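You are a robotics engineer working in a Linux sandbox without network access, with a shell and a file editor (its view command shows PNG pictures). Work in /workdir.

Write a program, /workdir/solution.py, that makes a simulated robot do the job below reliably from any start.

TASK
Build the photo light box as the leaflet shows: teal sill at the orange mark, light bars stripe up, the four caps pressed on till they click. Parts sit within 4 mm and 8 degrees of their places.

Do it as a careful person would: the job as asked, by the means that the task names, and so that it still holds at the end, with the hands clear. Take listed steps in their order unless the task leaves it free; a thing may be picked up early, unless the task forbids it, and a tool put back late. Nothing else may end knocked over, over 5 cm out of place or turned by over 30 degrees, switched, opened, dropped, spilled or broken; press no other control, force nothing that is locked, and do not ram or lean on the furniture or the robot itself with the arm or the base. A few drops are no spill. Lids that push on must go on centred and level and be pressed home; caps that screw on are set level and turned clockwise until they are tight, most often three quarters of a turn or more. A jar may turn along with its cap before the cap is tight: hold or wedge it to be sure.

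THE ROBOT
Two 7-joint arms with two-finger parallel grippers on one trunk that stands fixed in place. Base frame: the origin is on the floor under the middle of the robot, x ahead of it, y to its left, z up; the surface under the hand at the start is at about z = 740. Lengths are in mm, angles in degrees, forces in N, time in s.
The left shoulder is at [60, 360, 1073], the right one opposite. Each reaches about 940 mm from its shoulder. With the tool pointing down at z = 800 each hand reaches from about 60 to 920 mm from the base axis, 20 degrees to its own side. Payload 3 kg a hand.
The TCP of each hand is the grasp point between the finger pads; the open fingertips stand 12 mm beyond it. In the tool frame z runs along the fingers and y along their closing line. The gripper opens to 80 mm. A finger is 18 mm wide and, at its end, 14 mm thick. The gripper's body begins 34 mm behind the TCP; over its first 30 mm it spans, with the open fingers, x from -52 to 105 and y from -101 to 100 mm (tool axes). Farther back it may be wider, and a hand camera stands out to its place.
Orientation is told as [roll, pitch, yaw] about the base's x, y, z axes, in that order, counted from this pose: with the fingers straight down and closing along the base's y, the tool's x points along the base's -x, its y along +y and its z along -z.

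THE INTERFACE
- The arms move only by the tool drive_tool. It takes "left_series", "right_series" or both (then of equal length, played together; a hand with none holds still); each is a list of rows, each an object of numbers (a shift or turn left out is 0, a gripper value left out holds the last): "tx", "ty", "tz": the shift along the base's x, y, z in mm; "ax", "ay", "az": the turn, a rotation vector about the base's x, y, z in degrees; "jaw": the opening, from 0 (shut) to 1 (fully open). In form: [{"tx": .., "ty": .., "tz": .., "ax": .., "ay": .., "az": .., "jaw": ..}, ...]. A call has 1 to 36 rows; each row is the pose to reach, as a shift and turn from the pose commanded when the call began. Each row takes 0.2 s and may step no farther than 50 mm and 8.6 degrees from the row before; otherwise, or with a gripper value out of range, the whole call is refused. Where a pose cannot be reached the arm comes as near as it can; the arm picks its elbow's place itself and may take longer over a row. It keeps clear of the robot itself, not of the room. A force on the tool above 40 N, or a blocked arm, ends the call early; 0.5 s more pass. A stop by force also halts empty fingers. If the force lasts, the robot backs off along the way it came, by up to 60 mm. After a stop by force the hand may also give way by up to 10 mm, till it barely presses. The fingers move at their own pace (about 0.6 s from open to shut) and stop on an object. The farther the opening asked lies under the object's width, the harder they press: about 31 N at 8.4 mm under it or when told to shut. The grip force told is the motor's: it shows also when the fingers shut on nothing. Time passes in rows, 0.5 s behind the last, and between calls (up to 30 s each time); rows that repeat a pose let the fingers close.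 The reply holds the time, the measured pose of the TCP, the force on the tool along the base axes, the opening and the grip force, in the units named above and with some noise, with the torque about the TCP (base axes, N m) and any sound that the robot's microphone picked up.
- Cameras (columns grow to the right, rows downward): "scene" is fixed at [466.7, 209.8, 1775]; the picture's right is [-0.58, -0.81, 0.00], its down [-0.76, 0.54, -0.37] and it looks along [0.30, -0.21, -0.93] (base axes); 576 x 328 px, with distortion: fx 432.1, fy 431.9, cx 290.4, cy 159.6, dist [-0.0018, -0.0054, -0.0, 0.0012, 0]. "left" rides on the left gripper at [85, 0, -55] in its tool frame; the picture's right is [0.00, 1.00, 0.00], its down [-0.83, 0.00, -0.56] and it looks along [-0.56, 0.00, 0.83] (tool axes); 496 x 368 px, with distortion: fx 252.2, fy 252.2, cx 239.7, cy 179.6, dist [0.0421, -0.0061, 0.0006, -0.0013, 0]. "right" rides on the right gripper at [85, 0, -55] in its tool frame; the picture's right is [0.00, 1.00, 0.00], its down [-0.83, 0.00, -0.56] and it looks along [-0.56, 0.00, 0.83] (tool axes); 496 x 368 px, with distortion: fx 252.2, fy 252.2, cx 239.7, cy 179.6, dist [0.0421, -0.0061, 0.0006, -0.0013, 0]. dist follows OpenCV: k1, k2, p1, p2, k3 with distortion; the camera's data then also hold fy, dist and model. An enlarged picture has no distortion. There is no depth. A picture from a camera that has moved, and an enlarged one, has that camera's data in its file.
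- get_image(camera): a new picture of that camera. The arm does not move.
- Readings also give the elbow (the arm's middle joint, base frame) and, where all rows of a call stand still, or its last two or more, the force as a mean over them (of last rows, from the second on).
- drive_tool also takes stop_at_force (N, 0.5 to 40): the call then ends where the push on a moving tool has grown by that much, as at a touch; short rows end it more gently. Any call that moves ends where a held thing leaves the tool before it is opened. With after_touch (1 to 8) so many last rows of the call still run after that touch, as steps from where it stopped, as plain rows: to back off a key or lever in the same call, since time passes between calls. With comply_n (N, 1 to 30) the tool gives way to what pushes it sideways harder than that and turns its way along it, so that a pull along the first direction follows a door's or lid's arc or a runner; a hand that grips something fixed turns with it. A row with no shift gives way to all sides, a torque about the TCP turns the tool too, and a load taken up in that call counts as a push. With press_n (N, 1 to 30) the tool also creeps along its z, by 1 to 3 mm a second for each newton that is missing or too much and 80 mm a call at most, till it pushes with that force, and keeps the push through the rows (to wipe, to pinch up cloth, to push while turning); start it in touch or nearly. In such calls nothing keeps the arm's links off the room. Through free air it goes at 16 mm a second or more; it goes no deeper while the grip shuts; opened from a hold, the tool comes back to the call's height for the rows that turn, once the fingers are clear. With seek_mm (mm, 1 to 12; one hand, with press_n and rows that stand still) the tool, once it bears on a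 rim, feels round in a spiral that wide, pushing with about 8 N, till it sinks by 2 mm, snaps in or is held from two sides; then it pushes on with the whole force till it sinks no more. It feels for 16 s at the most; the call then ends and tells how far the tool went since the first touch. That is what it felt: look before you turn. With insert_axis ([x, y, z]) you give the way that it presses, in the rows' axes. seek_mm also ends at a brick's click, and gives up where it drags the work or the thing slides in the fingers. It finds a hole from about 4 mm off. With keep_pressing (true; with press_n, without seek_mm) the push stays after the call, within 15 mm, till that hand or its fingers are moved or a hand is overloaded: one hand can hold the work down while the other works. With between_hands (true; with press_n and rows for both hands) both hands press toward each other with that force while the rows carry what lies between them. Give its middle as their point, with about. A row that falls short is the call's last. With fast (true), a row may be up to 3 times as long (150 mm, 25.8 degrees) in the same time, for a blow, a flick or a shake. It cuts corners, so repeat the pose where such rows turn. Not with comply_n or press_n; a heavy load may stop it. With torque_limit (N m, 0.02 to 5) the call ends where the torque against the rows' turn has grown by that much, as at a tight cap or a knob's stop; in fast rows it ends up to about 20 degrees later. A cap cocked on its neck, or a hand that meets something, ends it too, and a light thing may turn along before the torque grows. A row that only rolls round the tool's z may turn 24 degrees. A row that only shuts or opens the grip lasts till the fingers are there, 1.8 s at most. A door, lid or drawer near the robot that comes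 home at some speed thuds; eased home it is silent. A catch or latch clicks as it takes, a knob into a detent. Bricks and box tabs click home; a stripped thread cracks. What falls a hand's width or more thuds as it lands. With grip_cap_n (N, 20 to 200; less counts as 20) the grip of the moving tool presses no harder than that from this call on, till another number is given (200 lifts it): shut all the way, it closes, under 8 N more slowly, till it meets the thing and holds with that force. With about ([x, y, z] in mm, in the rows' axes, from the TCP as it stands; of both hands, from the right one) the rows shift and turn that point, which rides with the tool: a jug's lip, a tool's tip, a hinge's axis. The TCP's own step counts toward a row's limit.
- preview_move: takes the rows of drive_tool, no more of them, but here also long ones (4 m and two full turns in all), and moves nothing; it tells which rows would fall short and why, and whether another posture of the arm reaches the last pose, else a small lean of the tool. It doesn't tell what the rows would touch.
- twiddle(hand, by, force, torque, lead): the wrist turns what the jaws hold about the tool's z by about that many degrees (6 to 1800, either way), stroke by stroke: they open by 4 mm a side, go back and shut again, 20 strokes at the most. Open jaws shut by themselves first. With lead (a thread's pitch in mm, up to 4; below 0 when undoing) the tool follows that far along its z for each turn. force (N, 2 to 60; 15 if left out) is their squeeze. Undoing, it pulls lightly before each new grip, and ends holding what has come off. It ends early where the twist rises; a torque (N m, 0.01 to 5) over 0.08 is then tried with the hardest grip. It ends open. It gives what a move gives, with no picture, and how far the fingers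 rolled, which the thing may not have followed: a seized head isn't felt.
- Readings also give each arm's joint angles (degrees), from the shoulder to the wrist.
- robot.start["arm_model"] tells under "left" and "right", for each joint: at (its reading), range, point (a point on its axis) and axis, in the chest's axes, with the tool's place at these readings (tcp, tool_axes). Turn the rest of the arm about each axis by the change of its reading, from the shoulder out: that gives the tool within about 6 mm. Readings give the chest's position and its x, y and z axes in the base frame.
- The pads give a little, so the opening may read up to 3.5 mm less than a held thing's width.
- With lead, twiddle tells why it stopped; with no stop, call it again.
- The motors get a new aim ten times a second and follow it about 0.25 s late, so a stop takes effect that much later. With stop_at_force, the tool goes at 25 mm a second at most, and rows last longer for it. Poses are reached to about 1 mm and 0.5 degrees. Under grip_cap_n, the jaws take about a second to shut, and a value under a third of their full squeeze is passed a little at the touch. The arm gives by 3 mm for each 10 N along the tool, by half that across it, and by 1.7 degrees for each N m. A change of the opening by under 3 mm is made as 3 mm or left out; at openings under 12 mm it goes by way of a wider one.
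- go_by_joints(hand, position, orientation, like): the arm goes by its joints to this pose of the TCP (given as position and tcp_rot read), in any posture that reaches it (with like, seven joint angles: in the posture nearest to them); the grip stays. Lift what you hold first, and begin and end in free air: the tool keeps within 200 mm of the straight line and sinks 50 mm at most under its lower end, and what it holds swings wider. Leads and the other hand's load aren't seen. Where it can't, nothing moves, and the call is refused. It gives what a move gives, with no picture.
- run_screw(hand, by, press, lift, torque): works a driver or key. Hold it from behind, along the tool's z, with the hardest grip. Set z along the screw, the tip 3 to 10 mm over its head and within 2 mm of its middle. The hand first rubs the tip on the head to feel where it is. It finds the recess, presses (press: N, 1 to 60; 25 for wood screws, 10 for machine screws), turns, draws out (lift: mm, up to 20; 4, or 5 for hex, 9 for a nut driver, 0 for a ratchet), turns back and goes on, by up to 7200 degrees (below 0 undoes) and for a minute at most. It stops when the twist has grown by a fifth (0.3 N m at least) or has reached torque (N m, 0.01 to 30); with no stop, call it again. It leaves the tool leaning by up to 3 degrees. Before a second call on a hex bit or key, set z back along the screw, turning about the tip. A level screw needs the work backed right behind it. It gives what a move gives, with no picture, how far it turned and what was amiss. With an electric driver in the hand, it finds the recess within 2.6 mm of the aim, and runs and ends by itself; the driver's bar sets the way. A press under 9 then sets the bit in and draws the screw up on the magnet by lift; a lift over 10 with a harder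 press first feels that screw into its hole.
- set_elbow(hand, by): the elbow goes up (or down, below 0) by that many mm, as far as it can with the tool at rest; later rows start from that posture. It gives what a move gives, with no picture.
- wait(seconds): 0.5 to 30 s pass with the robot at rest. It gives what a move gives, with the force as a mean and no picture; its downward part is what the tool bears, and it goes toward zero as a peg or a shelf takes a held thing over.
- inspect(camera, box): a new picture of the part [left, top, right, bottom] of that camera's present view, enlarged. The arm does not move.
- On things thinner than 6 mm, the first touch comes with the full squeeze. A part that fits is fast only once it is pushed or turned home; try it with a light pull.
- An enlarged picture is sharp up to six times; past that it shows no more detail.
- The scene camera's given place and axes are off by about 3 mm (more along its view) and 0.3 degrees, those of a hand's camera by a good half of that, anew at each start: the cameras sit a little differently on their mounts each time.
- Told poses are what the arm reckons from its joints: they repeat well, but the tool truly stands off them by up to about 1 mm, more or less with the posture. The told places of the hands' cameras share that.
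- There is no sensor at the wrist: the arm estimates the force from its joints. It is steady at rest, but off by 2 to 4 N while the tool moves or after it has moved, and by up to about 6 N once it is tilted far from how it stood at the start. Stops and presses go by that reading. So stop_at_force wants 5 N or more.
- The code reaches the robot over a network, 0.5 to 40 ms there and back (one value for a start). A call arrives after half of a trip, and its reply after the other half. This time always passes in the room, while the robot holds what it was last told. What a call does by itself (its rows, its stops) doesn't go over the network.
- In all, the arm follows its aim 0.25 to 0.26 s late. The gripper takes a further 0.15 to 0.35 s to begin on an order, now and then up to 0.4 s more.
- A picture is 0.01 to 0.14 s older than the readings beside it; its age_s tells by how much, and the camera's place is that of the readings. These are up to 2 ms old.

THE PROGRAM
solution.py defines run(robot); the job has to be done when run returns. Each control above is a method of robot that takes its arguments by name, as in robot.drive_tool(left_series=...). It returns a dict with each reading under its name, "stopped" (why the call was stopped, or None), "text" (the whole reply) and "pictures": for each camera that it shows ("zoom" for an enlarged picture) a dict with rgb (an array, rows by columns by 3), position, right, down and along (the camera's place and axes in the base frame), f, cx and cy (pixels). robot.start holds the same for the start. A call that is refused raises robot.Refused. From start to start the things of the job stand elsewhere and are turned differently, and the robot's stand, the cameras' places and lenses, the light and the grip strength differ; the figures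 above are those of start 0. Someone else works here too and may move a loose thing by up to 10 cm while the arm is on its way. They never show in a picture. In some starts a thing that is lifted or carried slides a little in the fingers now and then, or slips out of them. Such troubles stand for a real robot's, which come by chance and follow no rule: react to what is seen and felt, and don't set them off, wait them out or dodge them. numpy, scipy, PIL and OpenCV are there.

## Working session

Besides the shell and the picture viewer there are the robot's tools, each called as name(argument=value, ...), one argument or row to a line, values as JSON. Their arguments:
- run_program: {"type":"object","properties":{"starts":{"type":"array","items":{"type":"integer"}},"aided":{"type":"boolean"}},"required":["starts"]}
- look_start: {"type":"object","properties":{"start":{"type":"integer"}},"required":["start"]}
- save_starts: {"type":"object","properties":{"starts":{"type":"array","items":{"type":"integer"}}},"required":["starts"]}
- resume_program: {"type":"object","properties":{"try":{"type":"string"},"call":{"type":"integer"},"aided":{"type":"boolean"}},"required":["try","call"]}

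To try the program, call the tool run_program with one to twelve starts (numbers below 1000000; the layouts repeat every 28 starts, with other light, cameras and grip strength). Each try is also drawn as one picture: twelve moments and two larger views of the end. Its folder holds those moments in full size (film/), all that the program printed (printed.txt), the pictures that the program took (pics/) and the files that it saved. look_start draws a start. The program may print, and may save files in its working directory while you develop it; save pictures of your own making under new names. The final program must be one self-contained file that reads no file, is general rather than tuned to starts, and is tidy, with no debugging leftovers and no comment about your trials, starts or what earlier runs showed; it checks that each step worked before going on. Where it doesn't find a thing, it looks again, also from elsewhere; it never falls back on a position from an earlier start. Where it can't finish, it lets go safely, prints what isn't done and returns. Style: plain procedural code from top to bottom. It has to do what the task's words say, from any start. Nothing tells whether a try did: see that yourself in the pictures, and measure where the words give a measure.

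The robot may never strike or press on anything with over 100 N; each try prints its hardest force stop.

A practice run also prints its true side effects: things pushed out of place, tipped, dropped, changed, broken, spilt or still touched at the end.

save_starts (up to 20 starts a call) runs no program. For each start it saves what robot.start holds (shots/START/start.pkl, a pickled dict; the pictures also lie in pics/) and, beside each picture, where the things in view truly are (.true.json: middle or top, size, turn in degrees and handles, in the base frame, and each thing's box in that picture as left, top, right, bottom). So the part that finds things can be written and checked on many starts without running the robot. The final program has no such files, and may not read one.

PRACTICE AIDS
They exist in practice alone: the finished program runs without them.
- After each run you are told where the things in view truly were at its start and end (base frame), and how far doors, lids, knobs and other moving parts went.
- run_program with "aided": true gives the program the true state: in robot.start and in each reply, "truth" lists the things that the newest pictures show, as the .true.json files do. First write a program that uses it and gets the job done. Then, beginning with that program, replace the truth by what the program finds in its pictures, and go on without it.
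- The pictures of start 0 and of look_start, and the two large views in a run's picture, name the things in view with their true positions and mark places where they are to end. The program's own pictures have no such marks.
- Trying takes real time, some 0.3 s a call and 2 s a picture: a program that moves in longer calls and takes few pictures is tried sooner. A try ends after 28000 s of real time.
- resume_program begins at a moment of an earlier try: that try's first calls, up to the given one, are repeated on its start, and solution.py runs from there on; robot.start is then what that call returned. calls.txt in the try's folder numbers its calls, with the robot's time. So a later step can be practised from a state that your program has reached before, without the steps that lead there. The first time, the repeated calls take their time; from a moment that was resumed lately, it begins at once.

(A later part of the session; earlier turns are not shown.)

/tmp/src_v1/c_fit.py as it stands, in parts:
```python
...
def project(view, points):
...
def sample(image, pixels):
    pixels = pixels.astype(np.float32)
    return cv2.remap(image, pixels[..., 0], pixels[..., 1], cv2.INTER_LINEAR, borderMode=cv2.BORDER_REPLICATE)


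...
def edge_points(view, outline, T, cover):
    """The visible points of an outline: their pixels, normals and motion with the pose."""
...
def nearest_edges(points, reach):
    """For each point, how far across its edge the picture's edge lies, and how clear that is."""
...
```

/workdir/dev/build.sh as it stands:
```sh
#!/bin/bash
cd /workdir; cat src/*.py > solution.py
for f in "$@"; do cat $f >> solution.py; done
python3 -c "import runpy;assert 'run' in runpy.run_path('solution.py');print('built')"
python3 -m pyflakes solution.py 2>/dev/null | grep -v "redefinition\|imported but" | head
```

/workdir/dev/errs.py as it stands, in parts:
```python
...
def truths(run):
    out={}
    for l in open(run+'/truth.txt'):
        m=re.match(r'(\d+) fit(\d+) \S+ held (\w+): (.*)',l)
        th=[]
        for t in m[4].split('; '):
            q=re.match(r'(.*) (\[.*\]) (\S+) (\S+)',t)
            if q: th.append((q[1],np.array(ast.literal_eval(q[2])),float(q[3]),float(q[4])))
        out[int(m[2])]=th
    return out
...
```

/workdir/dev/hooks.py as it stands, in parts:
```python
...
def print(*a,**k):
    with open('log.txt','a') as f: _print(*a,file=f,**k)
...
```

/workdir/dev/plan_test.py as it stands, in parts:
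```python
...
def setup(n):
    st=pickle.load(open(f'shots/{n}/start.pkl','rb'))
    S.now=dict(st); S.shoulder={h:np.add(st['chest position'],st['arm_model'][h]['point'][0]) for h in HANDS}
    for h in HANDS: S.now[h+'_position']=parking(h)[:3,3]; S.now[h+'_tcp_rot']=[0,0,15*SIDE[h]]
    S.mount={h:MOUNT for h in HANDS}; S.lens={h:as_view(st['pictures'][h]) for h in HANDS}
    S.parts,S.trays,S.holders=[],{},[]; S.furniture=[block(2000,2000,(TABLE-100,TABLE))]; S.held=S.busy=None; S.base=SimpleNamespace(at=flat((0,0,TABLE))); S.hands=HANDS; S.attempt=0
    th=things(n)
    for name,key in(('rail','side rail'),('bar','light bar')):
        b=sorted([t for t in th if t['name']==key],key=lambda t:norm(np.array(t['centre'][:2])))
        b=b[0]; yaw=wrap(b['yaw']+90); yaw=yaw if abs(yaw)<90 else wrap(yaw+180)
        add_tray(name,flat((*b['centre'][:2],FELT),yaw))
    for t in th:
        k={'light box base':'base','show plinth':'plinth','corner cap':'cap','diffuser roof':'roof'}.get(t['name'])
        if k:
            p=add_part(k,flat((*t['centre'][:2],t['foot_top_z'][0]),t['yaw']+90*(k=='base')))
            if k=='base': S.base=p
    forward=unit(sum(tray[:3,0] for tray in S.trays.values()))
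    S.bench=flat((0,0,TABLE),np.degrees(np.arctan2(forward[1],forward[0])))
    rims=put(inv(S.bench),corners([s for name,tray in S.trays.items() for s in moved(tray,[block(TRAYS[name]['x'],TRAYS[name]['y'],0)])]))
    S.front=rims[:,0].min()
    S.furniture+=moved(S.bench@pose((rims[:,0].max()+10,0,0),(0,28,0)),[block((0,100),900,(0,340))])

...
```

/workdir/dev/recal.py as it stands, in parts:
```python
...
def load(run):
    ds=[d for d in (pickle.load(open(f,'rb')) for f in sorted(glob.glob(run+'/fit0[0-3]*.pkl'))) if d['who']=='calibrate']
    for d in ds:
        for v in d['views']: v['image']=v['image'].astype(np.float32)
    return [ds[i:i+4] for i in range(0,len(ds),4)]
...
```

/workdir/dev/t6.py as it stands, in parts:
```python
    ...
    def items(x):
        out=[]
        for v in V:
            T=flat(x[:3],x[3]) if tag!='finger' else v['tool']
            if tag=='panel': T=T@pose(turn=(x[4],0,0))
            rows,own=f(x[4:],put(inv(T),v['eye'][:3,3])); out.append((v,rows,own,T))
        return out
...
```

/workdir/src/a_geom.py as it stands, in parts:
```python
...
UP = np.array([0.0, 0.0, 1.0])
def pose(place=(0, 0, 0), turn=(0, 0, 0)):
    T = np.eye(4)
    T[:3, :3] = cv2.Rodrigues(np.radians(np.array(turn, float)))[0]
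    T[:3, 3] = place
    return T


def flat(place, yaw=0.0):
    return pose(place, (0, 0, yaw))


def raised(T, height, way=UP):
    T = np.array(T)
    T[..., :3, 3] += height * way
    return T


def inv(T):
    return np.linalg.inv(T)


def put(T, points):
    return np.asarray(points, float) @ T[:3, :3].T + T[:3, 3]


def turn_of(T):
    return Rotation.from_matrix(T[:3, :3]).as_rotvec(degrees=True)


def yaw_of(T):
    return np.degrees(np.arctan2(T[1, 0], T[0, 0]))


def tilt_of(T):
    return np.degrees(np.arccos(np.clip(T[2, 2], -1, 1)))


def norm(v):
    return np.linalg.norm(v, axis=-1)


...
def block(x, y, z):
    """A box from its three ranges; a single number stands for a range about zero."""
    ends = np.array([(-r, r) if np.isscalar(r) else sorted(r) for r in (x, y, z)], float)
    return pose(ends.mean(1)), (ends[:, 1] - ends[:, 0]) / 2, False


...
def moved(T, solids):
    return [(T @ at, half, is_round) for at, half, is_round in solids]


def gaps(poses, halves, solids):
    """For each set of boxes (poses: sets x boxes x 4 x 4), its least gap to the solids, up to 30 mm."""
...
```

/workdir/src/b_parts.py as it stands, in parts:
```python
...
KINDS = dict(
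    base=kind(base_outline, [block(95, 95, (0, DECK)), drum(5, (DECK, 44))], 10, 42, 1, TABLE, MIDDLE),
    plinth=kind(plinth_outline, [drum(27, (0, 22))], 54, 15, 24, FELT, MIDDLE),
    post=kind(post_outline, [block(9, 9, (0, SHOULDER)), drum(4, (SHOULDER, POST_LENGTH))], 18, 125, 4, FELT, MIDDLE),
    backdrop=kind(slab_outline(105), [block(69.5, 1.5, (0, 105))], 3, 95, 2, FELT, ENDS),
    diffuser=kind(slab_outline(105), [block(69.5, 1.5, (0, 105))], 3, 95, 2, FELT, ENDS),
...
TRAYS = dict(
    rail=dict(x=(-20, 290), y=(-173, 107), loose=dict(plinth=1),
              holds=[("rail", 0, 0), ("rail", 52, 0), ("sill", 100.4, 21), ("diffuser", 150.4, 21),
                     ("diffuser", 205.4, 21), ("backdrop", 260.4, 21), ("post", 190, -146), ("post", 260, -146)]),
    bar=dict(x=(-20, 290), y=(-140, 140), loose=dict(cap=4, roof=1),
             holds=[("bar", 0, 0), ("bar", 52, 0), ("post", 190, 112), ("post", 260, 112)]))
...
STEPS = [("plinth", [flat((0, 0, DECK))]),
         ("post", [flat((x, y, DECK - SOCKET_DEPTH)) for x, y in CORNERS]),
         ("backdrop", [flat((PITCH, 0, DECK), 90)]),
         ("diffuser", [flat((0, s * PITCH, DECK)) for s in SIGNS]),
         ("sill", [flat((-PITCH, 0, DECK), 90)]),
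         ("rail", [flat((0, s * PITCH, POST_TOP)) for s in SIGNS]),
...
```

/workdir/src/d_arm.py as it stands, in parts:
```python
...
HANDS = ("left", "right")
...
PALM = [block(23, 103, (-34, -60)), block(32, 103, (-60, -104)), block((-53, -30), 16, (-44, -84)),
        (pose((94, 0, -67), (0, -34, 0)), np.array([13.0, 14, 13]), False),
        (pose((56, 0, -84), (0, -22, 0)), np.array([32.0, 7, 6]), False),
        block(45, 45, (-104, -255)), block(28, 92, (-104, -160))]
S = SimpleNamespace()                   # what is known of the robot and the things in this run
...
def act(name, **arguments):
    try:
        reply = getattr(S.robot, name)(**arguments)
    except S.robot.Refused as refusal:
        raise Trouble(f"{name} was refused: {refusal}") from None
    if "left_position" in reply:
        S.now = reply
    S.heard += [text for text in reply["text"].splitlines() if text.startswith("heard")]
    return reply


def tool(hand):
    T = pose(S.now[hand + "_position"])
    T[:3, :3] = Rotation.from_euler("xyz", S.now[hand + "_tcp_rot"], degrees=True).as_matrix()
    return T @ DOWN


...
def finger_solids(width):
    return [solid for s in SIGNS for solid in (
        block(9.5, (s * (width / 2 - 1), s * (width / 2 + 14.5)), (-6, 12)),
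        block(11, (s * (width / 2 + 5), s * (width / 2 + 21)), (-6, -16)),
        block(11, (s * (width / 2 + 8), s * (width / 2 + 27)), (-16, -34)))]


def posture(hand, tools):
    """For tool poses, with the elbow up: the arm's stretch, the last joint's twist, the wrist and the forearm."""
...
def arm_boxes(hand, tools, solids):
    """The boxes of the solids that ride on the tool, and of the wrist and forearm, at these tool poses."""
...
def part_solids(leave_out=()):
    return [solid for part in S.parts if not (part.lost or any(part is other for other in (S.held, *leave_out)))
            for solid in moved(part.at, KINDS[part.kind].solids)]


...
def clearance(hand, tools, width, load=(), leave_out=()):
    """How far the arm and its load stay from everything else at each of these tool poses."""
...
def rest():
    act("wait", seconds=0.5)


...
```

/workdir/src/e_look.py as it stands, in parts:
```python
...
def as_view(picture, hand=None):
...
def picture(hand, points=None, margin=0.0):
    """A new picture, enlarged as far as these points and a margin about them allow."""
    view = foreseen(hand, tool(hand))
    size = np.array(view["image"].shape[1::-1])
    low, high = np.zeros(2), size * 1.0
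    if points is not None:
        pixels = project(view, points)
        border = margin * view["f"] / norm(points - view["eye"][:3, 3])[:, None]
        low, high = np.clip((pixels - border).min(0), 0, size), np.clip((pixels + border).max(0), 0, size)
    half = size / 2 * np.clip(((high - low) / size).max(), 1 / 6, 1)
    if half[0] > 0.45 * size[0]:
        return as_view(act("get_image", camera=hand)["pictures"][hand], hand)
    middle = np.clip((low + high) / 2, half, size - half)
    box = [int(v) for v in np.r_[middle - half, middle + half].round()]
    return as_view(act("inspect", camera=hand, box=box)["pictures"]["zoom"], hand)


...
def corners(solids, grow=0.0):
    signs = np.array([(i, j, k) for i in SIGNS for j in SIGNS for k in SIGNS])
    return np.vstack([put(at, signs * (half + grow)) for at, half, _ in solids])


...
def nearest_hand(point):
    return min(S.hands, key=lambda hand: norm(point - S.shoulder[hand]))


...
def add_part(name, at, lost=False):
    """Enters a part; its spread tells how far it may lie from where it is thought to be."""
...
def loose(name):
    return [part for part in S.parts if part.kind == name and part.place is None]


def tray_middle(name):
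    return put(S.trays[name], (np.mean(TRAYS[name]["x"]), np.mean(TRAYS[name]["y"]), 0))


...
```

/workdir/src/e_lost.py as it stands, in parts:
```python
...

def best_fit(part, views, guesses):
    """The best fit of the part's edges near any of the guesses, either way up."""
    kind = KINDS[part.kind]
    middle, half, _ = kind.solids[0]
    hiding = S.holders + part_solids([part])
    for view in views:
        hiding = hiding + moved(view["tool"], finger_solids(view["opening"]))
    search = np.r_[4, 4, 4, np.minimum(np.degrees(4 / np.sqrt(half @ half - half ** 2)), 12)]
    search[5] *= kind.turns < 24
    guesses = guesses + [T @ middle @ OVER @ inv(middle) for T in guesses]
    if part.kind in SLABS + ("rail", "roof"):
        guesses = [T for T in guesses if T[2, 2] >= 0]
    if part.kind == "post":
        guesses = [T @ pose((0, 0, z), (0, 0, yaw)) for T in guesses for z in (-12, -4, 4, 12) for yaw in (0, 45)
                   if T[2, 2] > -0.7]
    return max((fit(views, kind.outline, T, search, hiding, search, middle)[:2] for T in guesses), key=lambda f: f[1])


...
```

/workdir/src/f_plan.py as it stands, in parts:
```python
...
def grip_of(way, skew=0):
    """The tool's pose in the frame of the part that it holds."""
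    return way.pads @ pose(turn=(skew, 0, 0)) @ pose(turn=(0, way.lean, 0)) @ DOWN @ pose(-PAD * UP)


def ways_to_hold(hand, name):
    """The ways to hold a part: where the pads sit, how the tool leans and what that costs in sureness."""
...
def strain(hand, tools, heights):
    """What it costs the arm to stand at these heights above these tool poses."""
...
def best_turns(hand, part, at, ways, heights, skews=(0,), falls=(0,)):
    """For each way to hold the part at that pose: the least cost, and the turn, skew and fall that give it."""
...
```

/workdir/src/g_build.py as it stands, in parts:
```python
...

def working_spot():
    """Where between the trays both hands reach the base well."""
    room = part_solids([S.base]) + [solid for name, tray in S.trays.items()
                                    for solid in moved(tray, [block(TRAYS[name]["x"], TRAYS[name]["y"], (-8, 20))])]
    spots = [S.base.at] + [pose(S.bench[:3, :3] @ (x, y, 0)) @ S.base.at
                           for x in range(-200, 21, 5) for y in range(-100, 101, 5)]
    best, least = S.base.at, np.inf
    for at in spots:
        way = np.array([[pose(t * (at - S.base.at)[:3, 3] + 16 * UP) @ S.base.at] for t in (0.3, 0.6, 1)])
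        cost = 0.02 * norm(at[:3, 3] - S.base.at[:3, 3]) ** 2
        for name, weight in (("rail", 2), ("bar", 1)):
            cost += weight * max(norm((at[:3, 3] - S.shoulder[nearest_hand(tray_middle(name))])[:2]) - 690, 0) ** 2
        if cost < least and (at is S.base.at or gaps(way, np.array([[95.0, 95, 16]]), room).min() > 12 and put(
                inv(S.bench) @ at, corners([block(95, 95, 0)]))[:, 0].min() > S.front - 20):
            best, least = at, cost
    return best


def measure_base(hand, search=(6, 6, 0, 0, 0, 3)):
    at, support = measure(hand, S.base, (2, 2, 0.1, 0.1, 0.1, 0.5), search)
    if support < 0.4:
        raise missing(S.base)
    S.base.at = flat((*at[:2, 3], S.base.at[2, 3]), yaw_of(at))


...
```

View /workdir/shots/5/pics/000_scene.png

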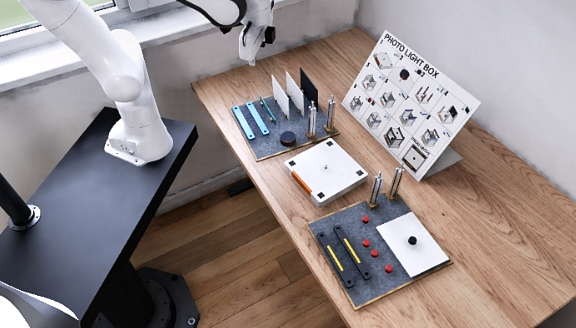

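```bash
cd /workdir && export OMP_NUM_THREADS=1 && cat > /tmp/t.py <<'E'
import sys
exec(open('/workdir/dev/plan_test.py').read().split("if __name__")[0])
setup(5)
part=loose('roof')[0]; S.parts=[part,S.base]
h='left'; ways=ways_to_hold(h,'roof'); S.busy=h
print(part.at)
for w in ways:
  for t in (0,180):
    T=(part.at@flat((0,0,0),t)@grip_of(w))[None]
    sp,tw,_,_=posture(h,T)
    if sp[0]<718: 
        P,H=arm_boxes(h,raised(T,4),PALM+finger_solids(36))
        print(w.lean,round(yaw_of(w.pads))+t,sp.round(1),tw.round(),clearance(h,raised(T,4),36,leave_out=[part]),[round(gaps(P[:,i:i+1],H[i:i+1],S.furniture)[0]) for i in range(len(H))],round(w.cost,1), best_turns(h,part,S.base.at@STEPS[-1][1][0],[w],(0,20,40))[0])
E
python3 /tmp/t.py
```

```text
[[  0.6   0.8   0.  932. ]
 [ -0.8   0.6   0.  205. ]
 [  0.    0.    1.  748. ]
 [  0.    0.    0.    1. ]]
-40 15 [717.6] [-5.] [4.8] [19, 30, 30, 5, 26, 30, 30, 15, 28, 30, 15, 28, 30, 30] 11.1 [0.2]
-40 30 [712.3] [19.] [4.8] [30, 30, 30, 5, 27, 30, 30, 15, 28, 30, 15, 28, 30, 30] 11.1 [0.1]
-40 45 [711.3] [59.] [4.8] [30, 30, 30, 5, 27, 30, 30, 15, 28, 30, 15, 28, 30, 30] 11.1 [0.]
-40 60 [715.5] [89.] [4.8] [30, 30, 30, 5, 27, 30, 30, 15, 28, 30, 15, 28, 30, 30] 11.1 [0.2]
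40 195 [717.6] [175.] [14.7] [19, 30, 30, 30, 30, 30, 30, 15, 28, 30, 15, 28, 30, 30] 11.1 [0.]
40 210 [712.3] [-161.] [14.7] [30, 30, 30, 30, 30, 30, 30, 15, 28, 30, 15, 28, 30, 30] 11.1 [0.]
40 225 [711.3] [-121.] [14.7] [30, 30, 30, 30, 30, 30, 30, 15, 28, 30, 15, 28, 30, 30] 11.1 [0.]
40 240 [715.5] [-91.] [14.7] [30, 30, 30, 30, 30, 30, 30, 15, 28, 30, 15, 28, 30, 30] 11.1 [0.]
-45 15 [713.4] [-9.] [-4.4] [18, 29, 30, -4, 18, 30, 30, 15, 26, 30, 15, 26, 30, 30] 14.1 [0.2]
-45 60 [711.3] [92.] [-4.4] [30, 30, 30, -4, 18, 30, 30, 15, 26, 30, 15, 26, 30, 30] 14.1 [0.3]
45 195 [713.4] [171.] [14.7] [18, 29, 24, 30, 30, 30, 30, 15, 26, 30, 15, 26, 30, 30] 14.1 [0.]
45 210 [708.7] [-159.] [14.7] [30, 30, 24, 30, 30, 30, 30, 15, 26, 30, 15, 26, 30, 26] 14.1 [0.]
45 225 [708.3] [-123.] [14.7] [30, 30, 24, 30, 30, 30, 30, 15, 26, 30, 15, 26, 30, 26] 14.1 [0.]
45 240 [711.3] [-88.] [14.7] [30, 30, 24, 30, 30, 30, 30, 15, 26, 30, 15, 26, 30, 30] 14.1 [0.]
-50 15 [710.7] [-16.] [-13.5] [16, 27, 30, -14, 8, 30, 30, 15, 25, 30, 15, 25, 30, 30] 17.4 [0.3]
-50 60 [708.8] [95.] [-13.5] [30, 29, 30, -14, 8, 30, 30, 15, 25, 30, 15, 25, 30, 26] 17.4 [0.5]
-50 75 [717.8] [121.] [-13.5] [30, 30, 30, -14, 8, 30, 30, 15, 25, 30, 15, 25, 30, 30] 17.4 [0.3]
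50 195 [710.7] [164.] [14.7] [16, 27, 17, 30, 30, 30, 30, 15, 25, 30, 15, 25, 30, 30] 17.4 [0.]
50 210 [708.] [-152.] [8.6] [30, 30, 17, 30, 30, 30, 30, 15, 25, 30, 15, 25, 30, 9] 17.4 [0.1]
50 225 [709.1] [-137.] [5.6] [30, 30, 17, 30, 30, 30, 30, 15, 25, 30, 15, 25, 30, 6] 17.4 [0.]
50 240 [708.8] [-85.] [14.7] [30, 29, 17, 30, 30, 30, 30, 15, 25, 30, 15, 25, 30, 26] 17.4 [0.1]
50 255 [717.8] [-59.] [14.7] [30, 30, 17, 30, 30, 30, 30, 15, 25, 30, 15, 25, 30, 30] 17.4 [0.]
```

```bash
cd /workdir && export OMP_NUM_THREADS=1 && cat > /tmp/t.py <<'E'
import sys
exec(open('/workdir/dev/plan_test.py').read().split("if __name__")[0])
setup(5)
part=loose('roof')[0]; S.parts=[part,S.base]
for n,ps in STEPS[:-1]:
    for p in ps: add_part(n,S.base.at@p)
h='left'; ways=ways_to_hold(h,'roof'); S.busy=h
for w in ways:
  for t in (0,180):
    T=(part.at@flat((0,0,0),t)@grip_of(w))[None]
    sp,tw,wr,_=posture(h,T)
    if sp[0]<719 and abs(tw[0])<160: 
        P,H=arm_boxes(h,raised(T,4),PALM+finger_solids(36))
        print(w.lean,round(yaw_of(w.pads))+t,sp.round(1),tw.round(),wr[0],[round(gaps(P[:,i:i+1],H[i:i+1],part_solids([part]))[0]) for i in range(len(H))])
print(corners(moved(S.base.at,[block(86,86,(160,160))]))[::2])
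import pprint; st=pickle.load(open('shots/5/start.pkl','rb')); print(st['arm_model']['left'])
E
python3 /tmp/t.py
```

```text
-40 15 [717.6] [-5.] [747.1 252.3 896.6] [30, 30, 30, 30, 30, 30, 30, 30, 30, 30, 30, 30, 30, -32]
-40 30 [712.3] [19.] [734.9 236.3 882.1] [30, 30, 30, 30, 30, 30, 30, 30, 30, 30, 30, 30, 30, -48]
-40 45 [711.3] [59.] [734.1 243.6 878.2] [30, 30, 30, 30, 30, 30, 30, 30, 30, 30, 30, 30, 30, -52]
-40 60 [715.5] [89.] [740.7 233.5 892.5] [30, 30, 30, 30, 30, 30, 30, 30, 30, 30, 30, 30, 30, -37]
40 225 [711.3] [-121.] [734.1 243.6 878.2] [30, 30, 30, 30, 30, 30, 30, 30, 30, 30, 30, 30, 30, -52]
40 240 [715.5] [-91.] [740.7 233.5 892.5] [30, 30, 30, 30, 30, 30, 30, 30, 30, 30, 30, 30, 30, -37]
-45 15 [713.4] [-9.] [739.5 252.5 884.5] [30, 30, 30, 30, 30, 30, 30, 30, 30, 30, 30, 30, 30, -44]
-45 60 [711.3] [92.] [732.6 235.  878.2] [30, 30, 30, 30, 30, 30, 30, 30, 30, 30, 30, 30, 30, -51]
45 210 [708.7] [-159.] [726.7 241.5 864. ] [30, 30, 30, 30, 30, 30, 30, 30, 30, 30, 30, 30, 30, -56]
45 225 [708.3] [-123.] [724.9 241.5 859.9] [30, 30, 30, 30, 30, 30, 30, 30, 30, 30, 30, 30, 30, -59]
45 240 [711.3] [-88.] [732.6 235.  878.2] [30, 30, 30, 30, 30, 30, 30, 30, 30, 30, 30, 30, 30, -51]
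-50 15 [710.7] [-16.] [733.4 250.6 874.1] [30, 30, 30, 30, 30, 22, 30, 30, 30, 30, 30, 30, 30, -57]
-50 60 [708.8] [95.] [726.  237.2 864. ] [30, 30, 30, 30, 30, 30, 30, 30, 30, 30, 30, 30, 30, -55]
-50 75 [717.8] [121.] [737.4 208.4 890.7] [30, 30, 30, 30, 30, 30, 30, 30, 30, 30, 30, 30, 30, -29]
50 210 [708.] [-152.] [721.  254.1 842.8] [30, 30, 30, 30, 30, 30, 30, 30, 30, 30, 30, 30, 30, -71]
50 225 [709.1] [-137.] [715.  221.2 839.9] [30, 30, 30, 30, 30, 30, 30, 30, 30, 30, 30, 30, 30, -40]
50 240 [708.8] [-85.] [726.  237.2 864. ] [30, 30, 30, 30, 30, 30, 30, 30, 30, 30, 30, 30, 30, -55]
50 255 [717.8] [-59.] [737.4 208.4 890.7] [30, 30, 30, 30, 30, 30, 30, 30, 30, 30, 30, 30, 30, -29]
[[659.6 269.8 900. ]
 [527.8 380.4 900. ]
 [770.2 401.6 900. ]
 [638.4 512.2 900. ]]
{'at': [-31.09, -27.74, 1.15, 150.26, 0.6, 57.47, -30.43], 'range': [[-164.0, 164.0], [-99.0, 99.0], [-164.0, 164.0], [6.0, 174.0], [-164.0, 164.0], [-33.0, 179.0], [-209.0, 119.0]], 'point': [[60.0, 360.0, 0.0], [60.0, 360.0, 0.0], [-66.0, 284.0, 279.7], [-2.6, 320.3, 318.1], [315.3, 505.9, 181.2], [315.3, 505.9, 181.2], [391.2, 550.5, 74.2]], 'axis': [[0.0, 0.0, -1.0], [-0.5164, 0.8563, 0.0], [0.3986, 0.2404, -0.8851], [-0.5012, 0.8653, 0.0093], [-0.7271, -0.4269, 0.5376], [-0.5061, 0.8625, 0.0005], [0.0001, -0.0004, 1.0]], 'slides': [False, False, False, False, False, False, False], 'tcp': [391.2, 550.6, -25.8], 'tool_axes': [[-1.0, 0.0004, 0.0001], [0.0004, 1.0, 0.0004], [-0.0001, 0.0004, -1.0]]}
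```

```bash
cd /workdir && python3 - <<'E'
f='src/g_build.py'
s=open(f).read()
i=s.index('def working_spot'); j=s.index('def measure_base')
s=s[:i]+'''def arms_at_roof():
    """For each hand, the boxes of its arm in all the ways in which it reaches the roof."""
    arms = []
    for hand in S.hands:
        tools = np.array([loose("roof")[0].at @ flat((0, 0, 0), yaw) @ grip_of(way)
                          for way in ways_to_hold(hand, "roof") for yaw in (0, 180)])
        arms.append(arm_boxes(hand, tools[np.isfinite(strain(hand, tools, (0,)))], PALM))
    return arms


def working_spot():
    """Where between the trays the hands reach the base well, and the finished box does not bar the way to the roof."""
    room = part_solids([S.base]) + [solid for name, tray in S.trays.items()
                                    for solid in moved(tray, [block(TRAYS[name]["x"], TRAYS[name]["y"], (-8, 20))])]
    shifts = put(S.bench, [(x, y, 0) for x in range(-200, 151, 5) for y in range(-100, 101, 5)]) - S.bench[:3, 3]
    cost = 0.02 * norm(shifts) ** 2
    for name, weight in (("rail", 2), ("bar", 1)):
        away = S.base.at[:3, 3] + shifts - S.shoulder[nearest_hand(tray_middle(name))]
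        cost += weight * np.maximum(norm(away[:, :2]) - 690, 0) ** 2
    arms, best = arms_at_roof(), None
    for by in shifts[np.argsort(cost)]:
        at, way = pose(by) @ S.base.at, np.array([[pose(t * by + 16 * UP) @ S.base.at] for t in (0.3, 0.6, 1)])
        along = put(inv(S.bench) @ at, corners([block(95, 95, 0)]))[:, 0]
        if not by.any() or (gaps(way, np.array([[95.0, 95, 16]]), room).min() > 12
                            and along.min() > S.front - 20 and along.max() < S.back):
            best = at if best is None else best
            if any((gaps(*arm, moved(at, [block(88, 88, (0, 172))])) > 12).any() for arm in arms):
                return at
    return best


'''+s[j:]
open(f,'w').write(s)
f='dev/plan_test.py'
s=open(f).read()
s=s.replace("S.front=rims[:,0].min()","S.front=rims[:,0].min(); S.back=rims[:,0].max()")
open(f,'w').write(s)
E
dev/build.sh && export OMP_NUM_THREADS=1 && python3 dev/plan_test.py 5 0 7 16
```

```text
built
5 [649. 391.] [0. 0.] 50 l sill:l c16 a-30 l10 s0 fall30 | cap:l c6 a0 l0 s0 | roof:FAIL
0 [710. -37.] [-44.6  20.8] -8 lr backdrop:l c5 a-15 l-10 s8 | sill:l c16 a-30 l10 s0 fall30 | cap:r c7 a0 l-10 s0
7 [764. -91.] [-142.9   38.8] -2 lr sill:l c16 a-30 l10 s0 fall30 | cap:r c6 a0 l0 s0
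16 [ 744. -142.] [-97.1  51. ] -10 lr backdrop:l c8 a-30 l-10 s8 | sill:l c16 a-30 l10 s0 fall30 | cap:r c6 a0 l0 s0
```

```bash
cd /workdir && export OMP_NUM_THREADS=1 && cat > /tmp/t.py <<'E'
import sys
exec(open('/workdir/dev/plan_test.py').read().split("if __name__")[0])
setup(5); S.hands=['left']
room = part_solids([S.base]) + [solid for name, tray in S.trays.items() for solid in moved(tray, [block(TRAYS[name]["x"], TRAYS[name]["y"], (-8, 20))])]
arms=arms_at_roof(); print(S.front,S.back,put(inv(S.bench),S.base.at[:3,3]),yaw_of(S.bench))
for x in range(0,151,25):
  o=[]
  for y in range(-20,61,10):
    by=S.bench[:3,:3]@(x,y,0); at=pose(by)@S.base.at;way=np.array([[pose(t * by + 16 * UP) @ S.base.at] for t in (0.3, 0.6, 1)])
    o.append((round(gaps(way, np.array([[95.0, 95, 16]]), room).min()),round(gaps(*arms[0], moved(at, [block(88, 88, (0, 172))])).max())))
  print(x,o, put(inv(S.bench) @ at, corners([block(95, 95, 0)]))[:, 0].max())
E
python3 /tmp/t.py
```

```text
568.340405501827 922.8697344226302 [ 749.5 -111.1    0. ] 39.5
0 [(10, -54), (20, -48), (22, -42), (12, -35), (2, -29), (0, -23), (0, -17), (0, -10), (0, -4)] 860.2125298875657
25 [(10, -34), (20, -28), (22, -22), (12, -16), (2, -10), (0, -3), (0, 3), (0, 9), (0, 15)] 885.2125298875657
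50 [(10, -15), (20, -9), (22, -2), (12, 4), (2, 10), (0, 16), (0, 22), (0, 29), (0, 30)] 910.2125298875657
75 [(10, 5), (20, 11), (22, 17), (15, 23), (6, 30), (0, 30), (0, 30), (0, 30), (0, 30)] 935.2125298875657
100 [(9, 24), (19, 30), (22, 30), (17, 30), (10, 30), (0, 30), (0, 30), (0, 30), (0, 30)] 960.2125298875657
125 [(9, 30), (19, 30), (22, 30), (19, 30), (13, 30), (5, 30), (0, 30), (0, 30), (0, 30)] 985.2125298875656
150 [(9, 30), (19, 30), (22, 30), (19, 30), (16, 30), (9, 30), (0, 30), (0, 30), (0, 30)] 1010.2125298875656
```

```bash
cd /workdir && export OMP_NUM_THREADS=1 && cat > /tmp/t.py <<'E'
import sys
exec(open('/workdir/dev/plan_test.py').read().split("if __name__")[0])
ims=[]
for n in range(20):
    setup(n); st=pickle.load(open(f'shots/{n}/start.pkl','rb')); v=as_view(st['pictures']['scene'])
    yb=put(inv(S.bench),S.base.at[:3,3])[1]
    X,Y=np.meshgrid(np.arange(S.back+170,S.front-130,-2.5)[:230],yb+np.arange(400,-400,-2.5),indexing='ij')
    im=sample(v['image'],project(v,put(S.bench,np.dstack([X,Y,0*X])))).astype(np.uint8).copy()
    for x in (S.back,S.back+50,S.front): r=int((S.back+170-x)/2.5); im[r,::3]=(255,0,255)
    cv2.putText(im,str(n),(3,14),0,0.5,(255,0,255),1); ims.append(im)
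cv2.imwrite('m.png',np.vstack([np.hstack(ims[i:i+4]) for i in range(0,20,4)])[...,::-1])
E
python3 /tmp/t.py
```

```text
(no output)
```

View /workdir/m.png

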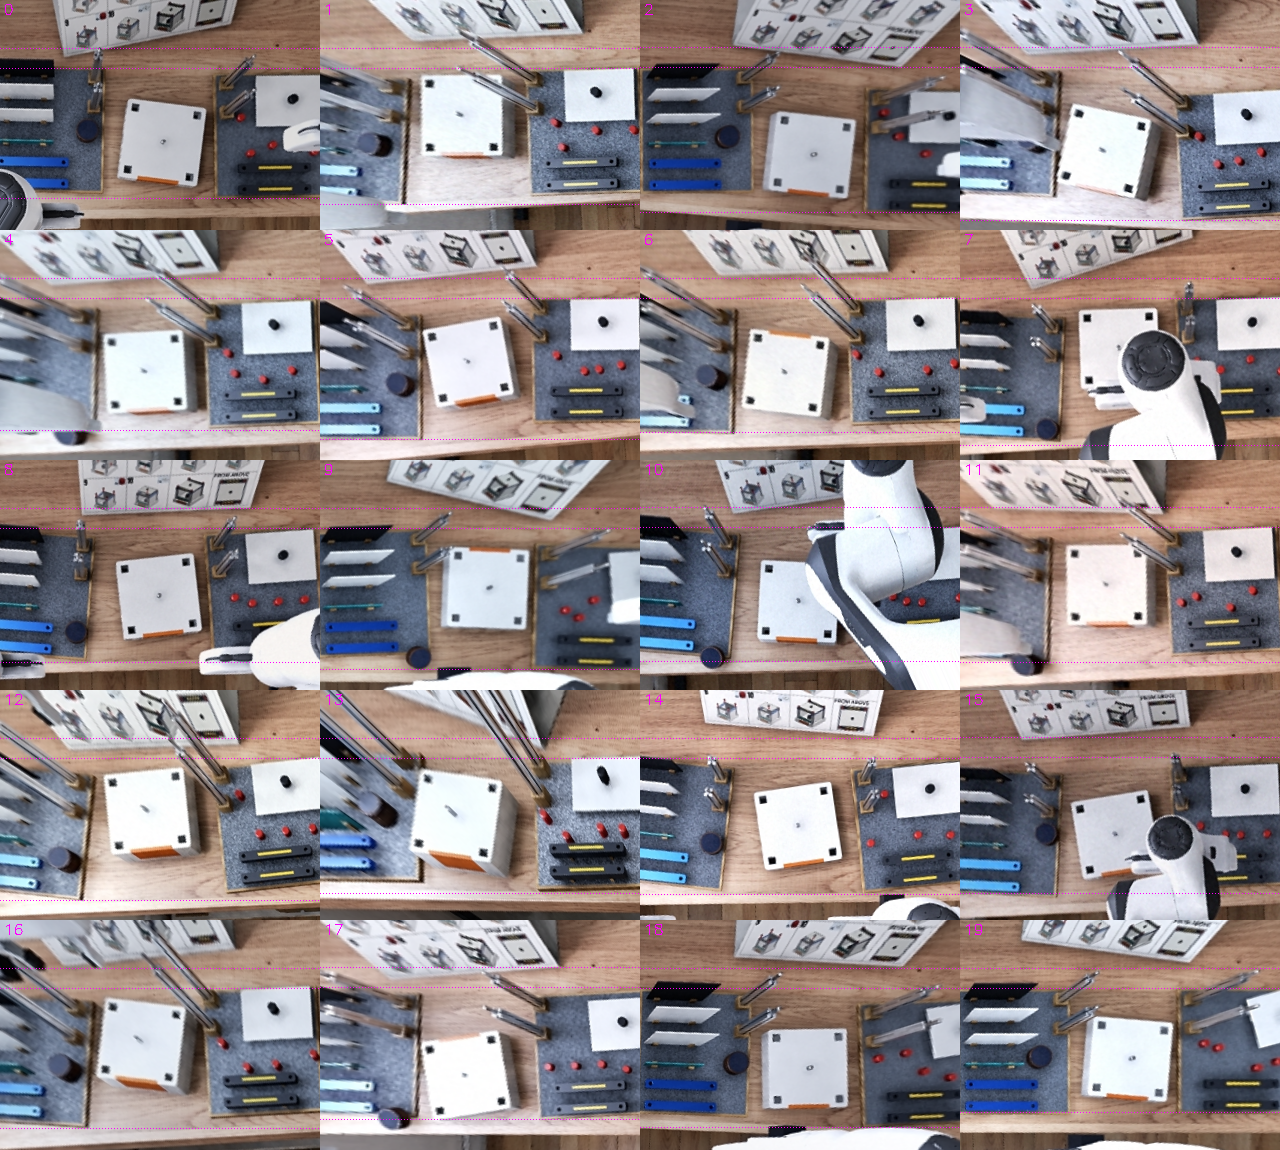

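```bash
cd /workdir && sed -i 's/along.max() < S.back):/along.max() < S.back + 15):/' src/g_build.py && dev/build.sh && export OMP_NUM_THREADS=1 && python3 dev/plan_test.py 5 && cat > dev/hooks.py <<'E'

# ======== dev hooks
import pickle, time, sys, os, traceback
np.set_printoptions(precision=2, suppress=True, linewidth=200)
DEV=SimpleNamespace(n=0, calls=0, save=1, truth=[])
_fit=fit
_print=print
def log(*a,**k):
    with open('log.txt','a') as f: _print(*a,file=f,**k)
def print(*a,**k):
    log('PRINT',*a); _print(DEV.calls,*[str(x)[:130] for x in a],**k)
def slim(v): return dict({k:x for k,x in v.items() if isinstance(k,str)},image=v['image'].astype(np.uint8))
def state(): return {k:v for k,v in vars(S).items() if k not in('robot','now','lens')}
def draw_fit(views,outline,T,cover):
    ims=[]
    for v in views:
        im=np.clip(v['image'],0,255).astype(np.uint8).copy()
        p=edge_points(v,outline,T,cover)
        if len(p['pixels']):
            o,cl=nearest_edges(p,0.4); ok=cl*np.exp(-0.5*(o/(1.8*max(0.5,0.12*p['scale'])))**2)>0.4
            for u,k in zip(p['pixels'],ok): cv2.circle(im,(int(round(u[0]*16)),int(round(u[1]*16))),14,(0,255,0) if k else (255,0,255),-1,cv2.LINE_AA,4)
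        ims.append(im)
    return np.hstack([i[:min(len(j) for j in ims)] for i in ims])[...,::-1]
def fit(views, outline, guess, spread, cover=(), search=None, pivot=np.eye(4)):
    T,s,d=_fit(views,outline,guess,spread,cover,search,pivot)
    fr=sys._getframe(1); fr=fr.f_back if fr.f_code.co_name.startswith('<') else fr
    who=fr.f_code.co_name
    if who=='best_fit': return T,s,d
    DEV.n+=1; c=inv(guess@pivot)@T@pivot
    log(f'  fit{DEV.n} {who} sup {s:.2f} at {T[:3,3]} d {c[:3,3]} {turn_of(c)}')
    if DEV.save:
        cv2.imwrite(f'fit{DEV.n:03d}.jpg',draw_fit(views,outline,T,cover))
        pickle.dump(dict(views=[slim(v) for v in views],guess=guess,spread=spread,cover=cover,search=search,who=who,T=T,held=S.held,piv=pivot,kind=[k for k in KINDS if KINDS[k].outline is outline]),open(f'fit{DEV.n:03d}.pkl','wb')) if DEV.save==2 else None
    return T,s,d
_act=act
def act(name, **a):
    DEV.calls+=1; r=_act(name,**a)
    if 'left_position' in r and name not in('inspect','get_image'):
        open('joints.txt','a').write(f"{DEV.calls} {name} "+' '.join(f"{r[h+'_position']} {r[h+'_tcp_rot']} {r[h+'_joint angles']} {r[h+'_force']} {r[h+'_grip_width']}" for h in HANDS if h==S.busy)+'\n')
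    if r.get('stopped'): log('  STOP',DEV.calls,r['stopped'].split('; the commanded')[0])
    if 'truth' in r and name in('inspect','get_image'):
        tr=r['truth']; tr=tr['things'] if isinstance(tr,dict) else tr; DEV.truth+=tr
        open('truth.txt','a').write(f"{DEV.calls} fit{DEV.n+1} t{r.get('time')} held {S.held.kind if S.held else None}: "+'; '.join(f"{t['name']} {t['centre']} {t['yaw']} {t['tilt']}" for t in tr)+'\n')
    for l in r['text'].split('\n'):
        if any(w in l for w in('sound','click','thud','short','heard')): log('  TEXT',DEV.calls,l)
    return r
def checkpoint(tag):
    d=state(); d['lens']={h:dict(slim(v),image=np.zeros(v['image'].shape,np.uint8)) for h,v in S.lens.items()}
    pickle.dump(d,open(f'state_{DEV.calls}.pkl','wb')); log('== checkpoint',tag,'call',DEV.calls,'t',S.now['time'])
def restore(robot,path):
    vars(S).update(pickle.load(open(path,'rb'))); S.robot=robot; S.now=robot.start
    DEV.calls=int(path.split('_')[-1][:-4])
    if 'left_position' not in S.now: rest()
_fetch=fetch
def fetch(plan):
    log('PLAN',plan.part.kind,plan.hand,round(plan.cost,1),plan.way.lean,plan.way.pads[:3,3],plan.skew,getattr(plan,'fall',0)); _fetch(plan)
_lower=lower
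def lower(hand,depth,force):
    r=_lower(hand,depth,force)
    if getattr(DEV,'aim',None) is not None and S.held: log('   lowered',put(inv(DEV.aim)@tool(hand)@S.held.in_hand,KINDS[S.held.kind].tips).ravel(),S.now[hand+'_force'])
    return r
_insert=insert
def insert(plan,aim):
    DEV.aim=aim
    try:
        ok=_insert(plan,aim)
        if not ok: picture(plan.hand,put(tool(plan.hand)@plan.part.in_hand,KINDS[plan.part.kind].tips),25); log('   MISS',DEV.calls)
        return ok
    finally: DEV.aim=None
_install=install
def install(name,place):
    _install(name,place); checkpoint(name)
_looks_at=looks_at
def looks_at(*a):
    r=_looks_at(*a); DEV.looks.append((a,[[slim(v) for v in vs] for vs in r])); return r
_find_again=find_again
def find_again(part):
    DEV.looks=[]; DEV.truth=[]; before=pickle.dumps((state(),part)); c=DEV.calls; t=time.time(); checkpoint('lost '+part.kind)
    try: _find_again(part); log('FOUND',part.kind,part.at[:3,3],'tilt',round(tilt_of(part.at)),f'{time.time()-t:.0f}s'); checkpoint('found '+part.kind)
    finally: pickle.dump(dict(before=before,looks=DEV.looks,truth=DEV.truth,found=None if part.lost else part.at),open(f'lost_{c}_{part.kind}.pkl','wb'))
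job=_run=run
def run(robot):
    try: job(robot)
    except Exception as e:
        log(traceback.format_exc()); _print('CRASH',repr(e))
        act('get_image',camera='scene')
        for h in HANDS: act('get_image',camera=h)
E
cat > dev/x7.py <<'E'
DEV.save=2
E
dev/build.sh dev/hooks.py dev/x7.py; df -h /workdir | tail -1; du -sh runs
```

```text
built
5 [649. 391.] [47.  45.2] 50 l sill:l c16 a-30 l10 s0 fall30 | cap:l c6 a0 l0 s0 | roof:l c26 a0 l50 s0
built
/dev/vda        252G  4.5G   77G   6% /
3.0G	runs
```

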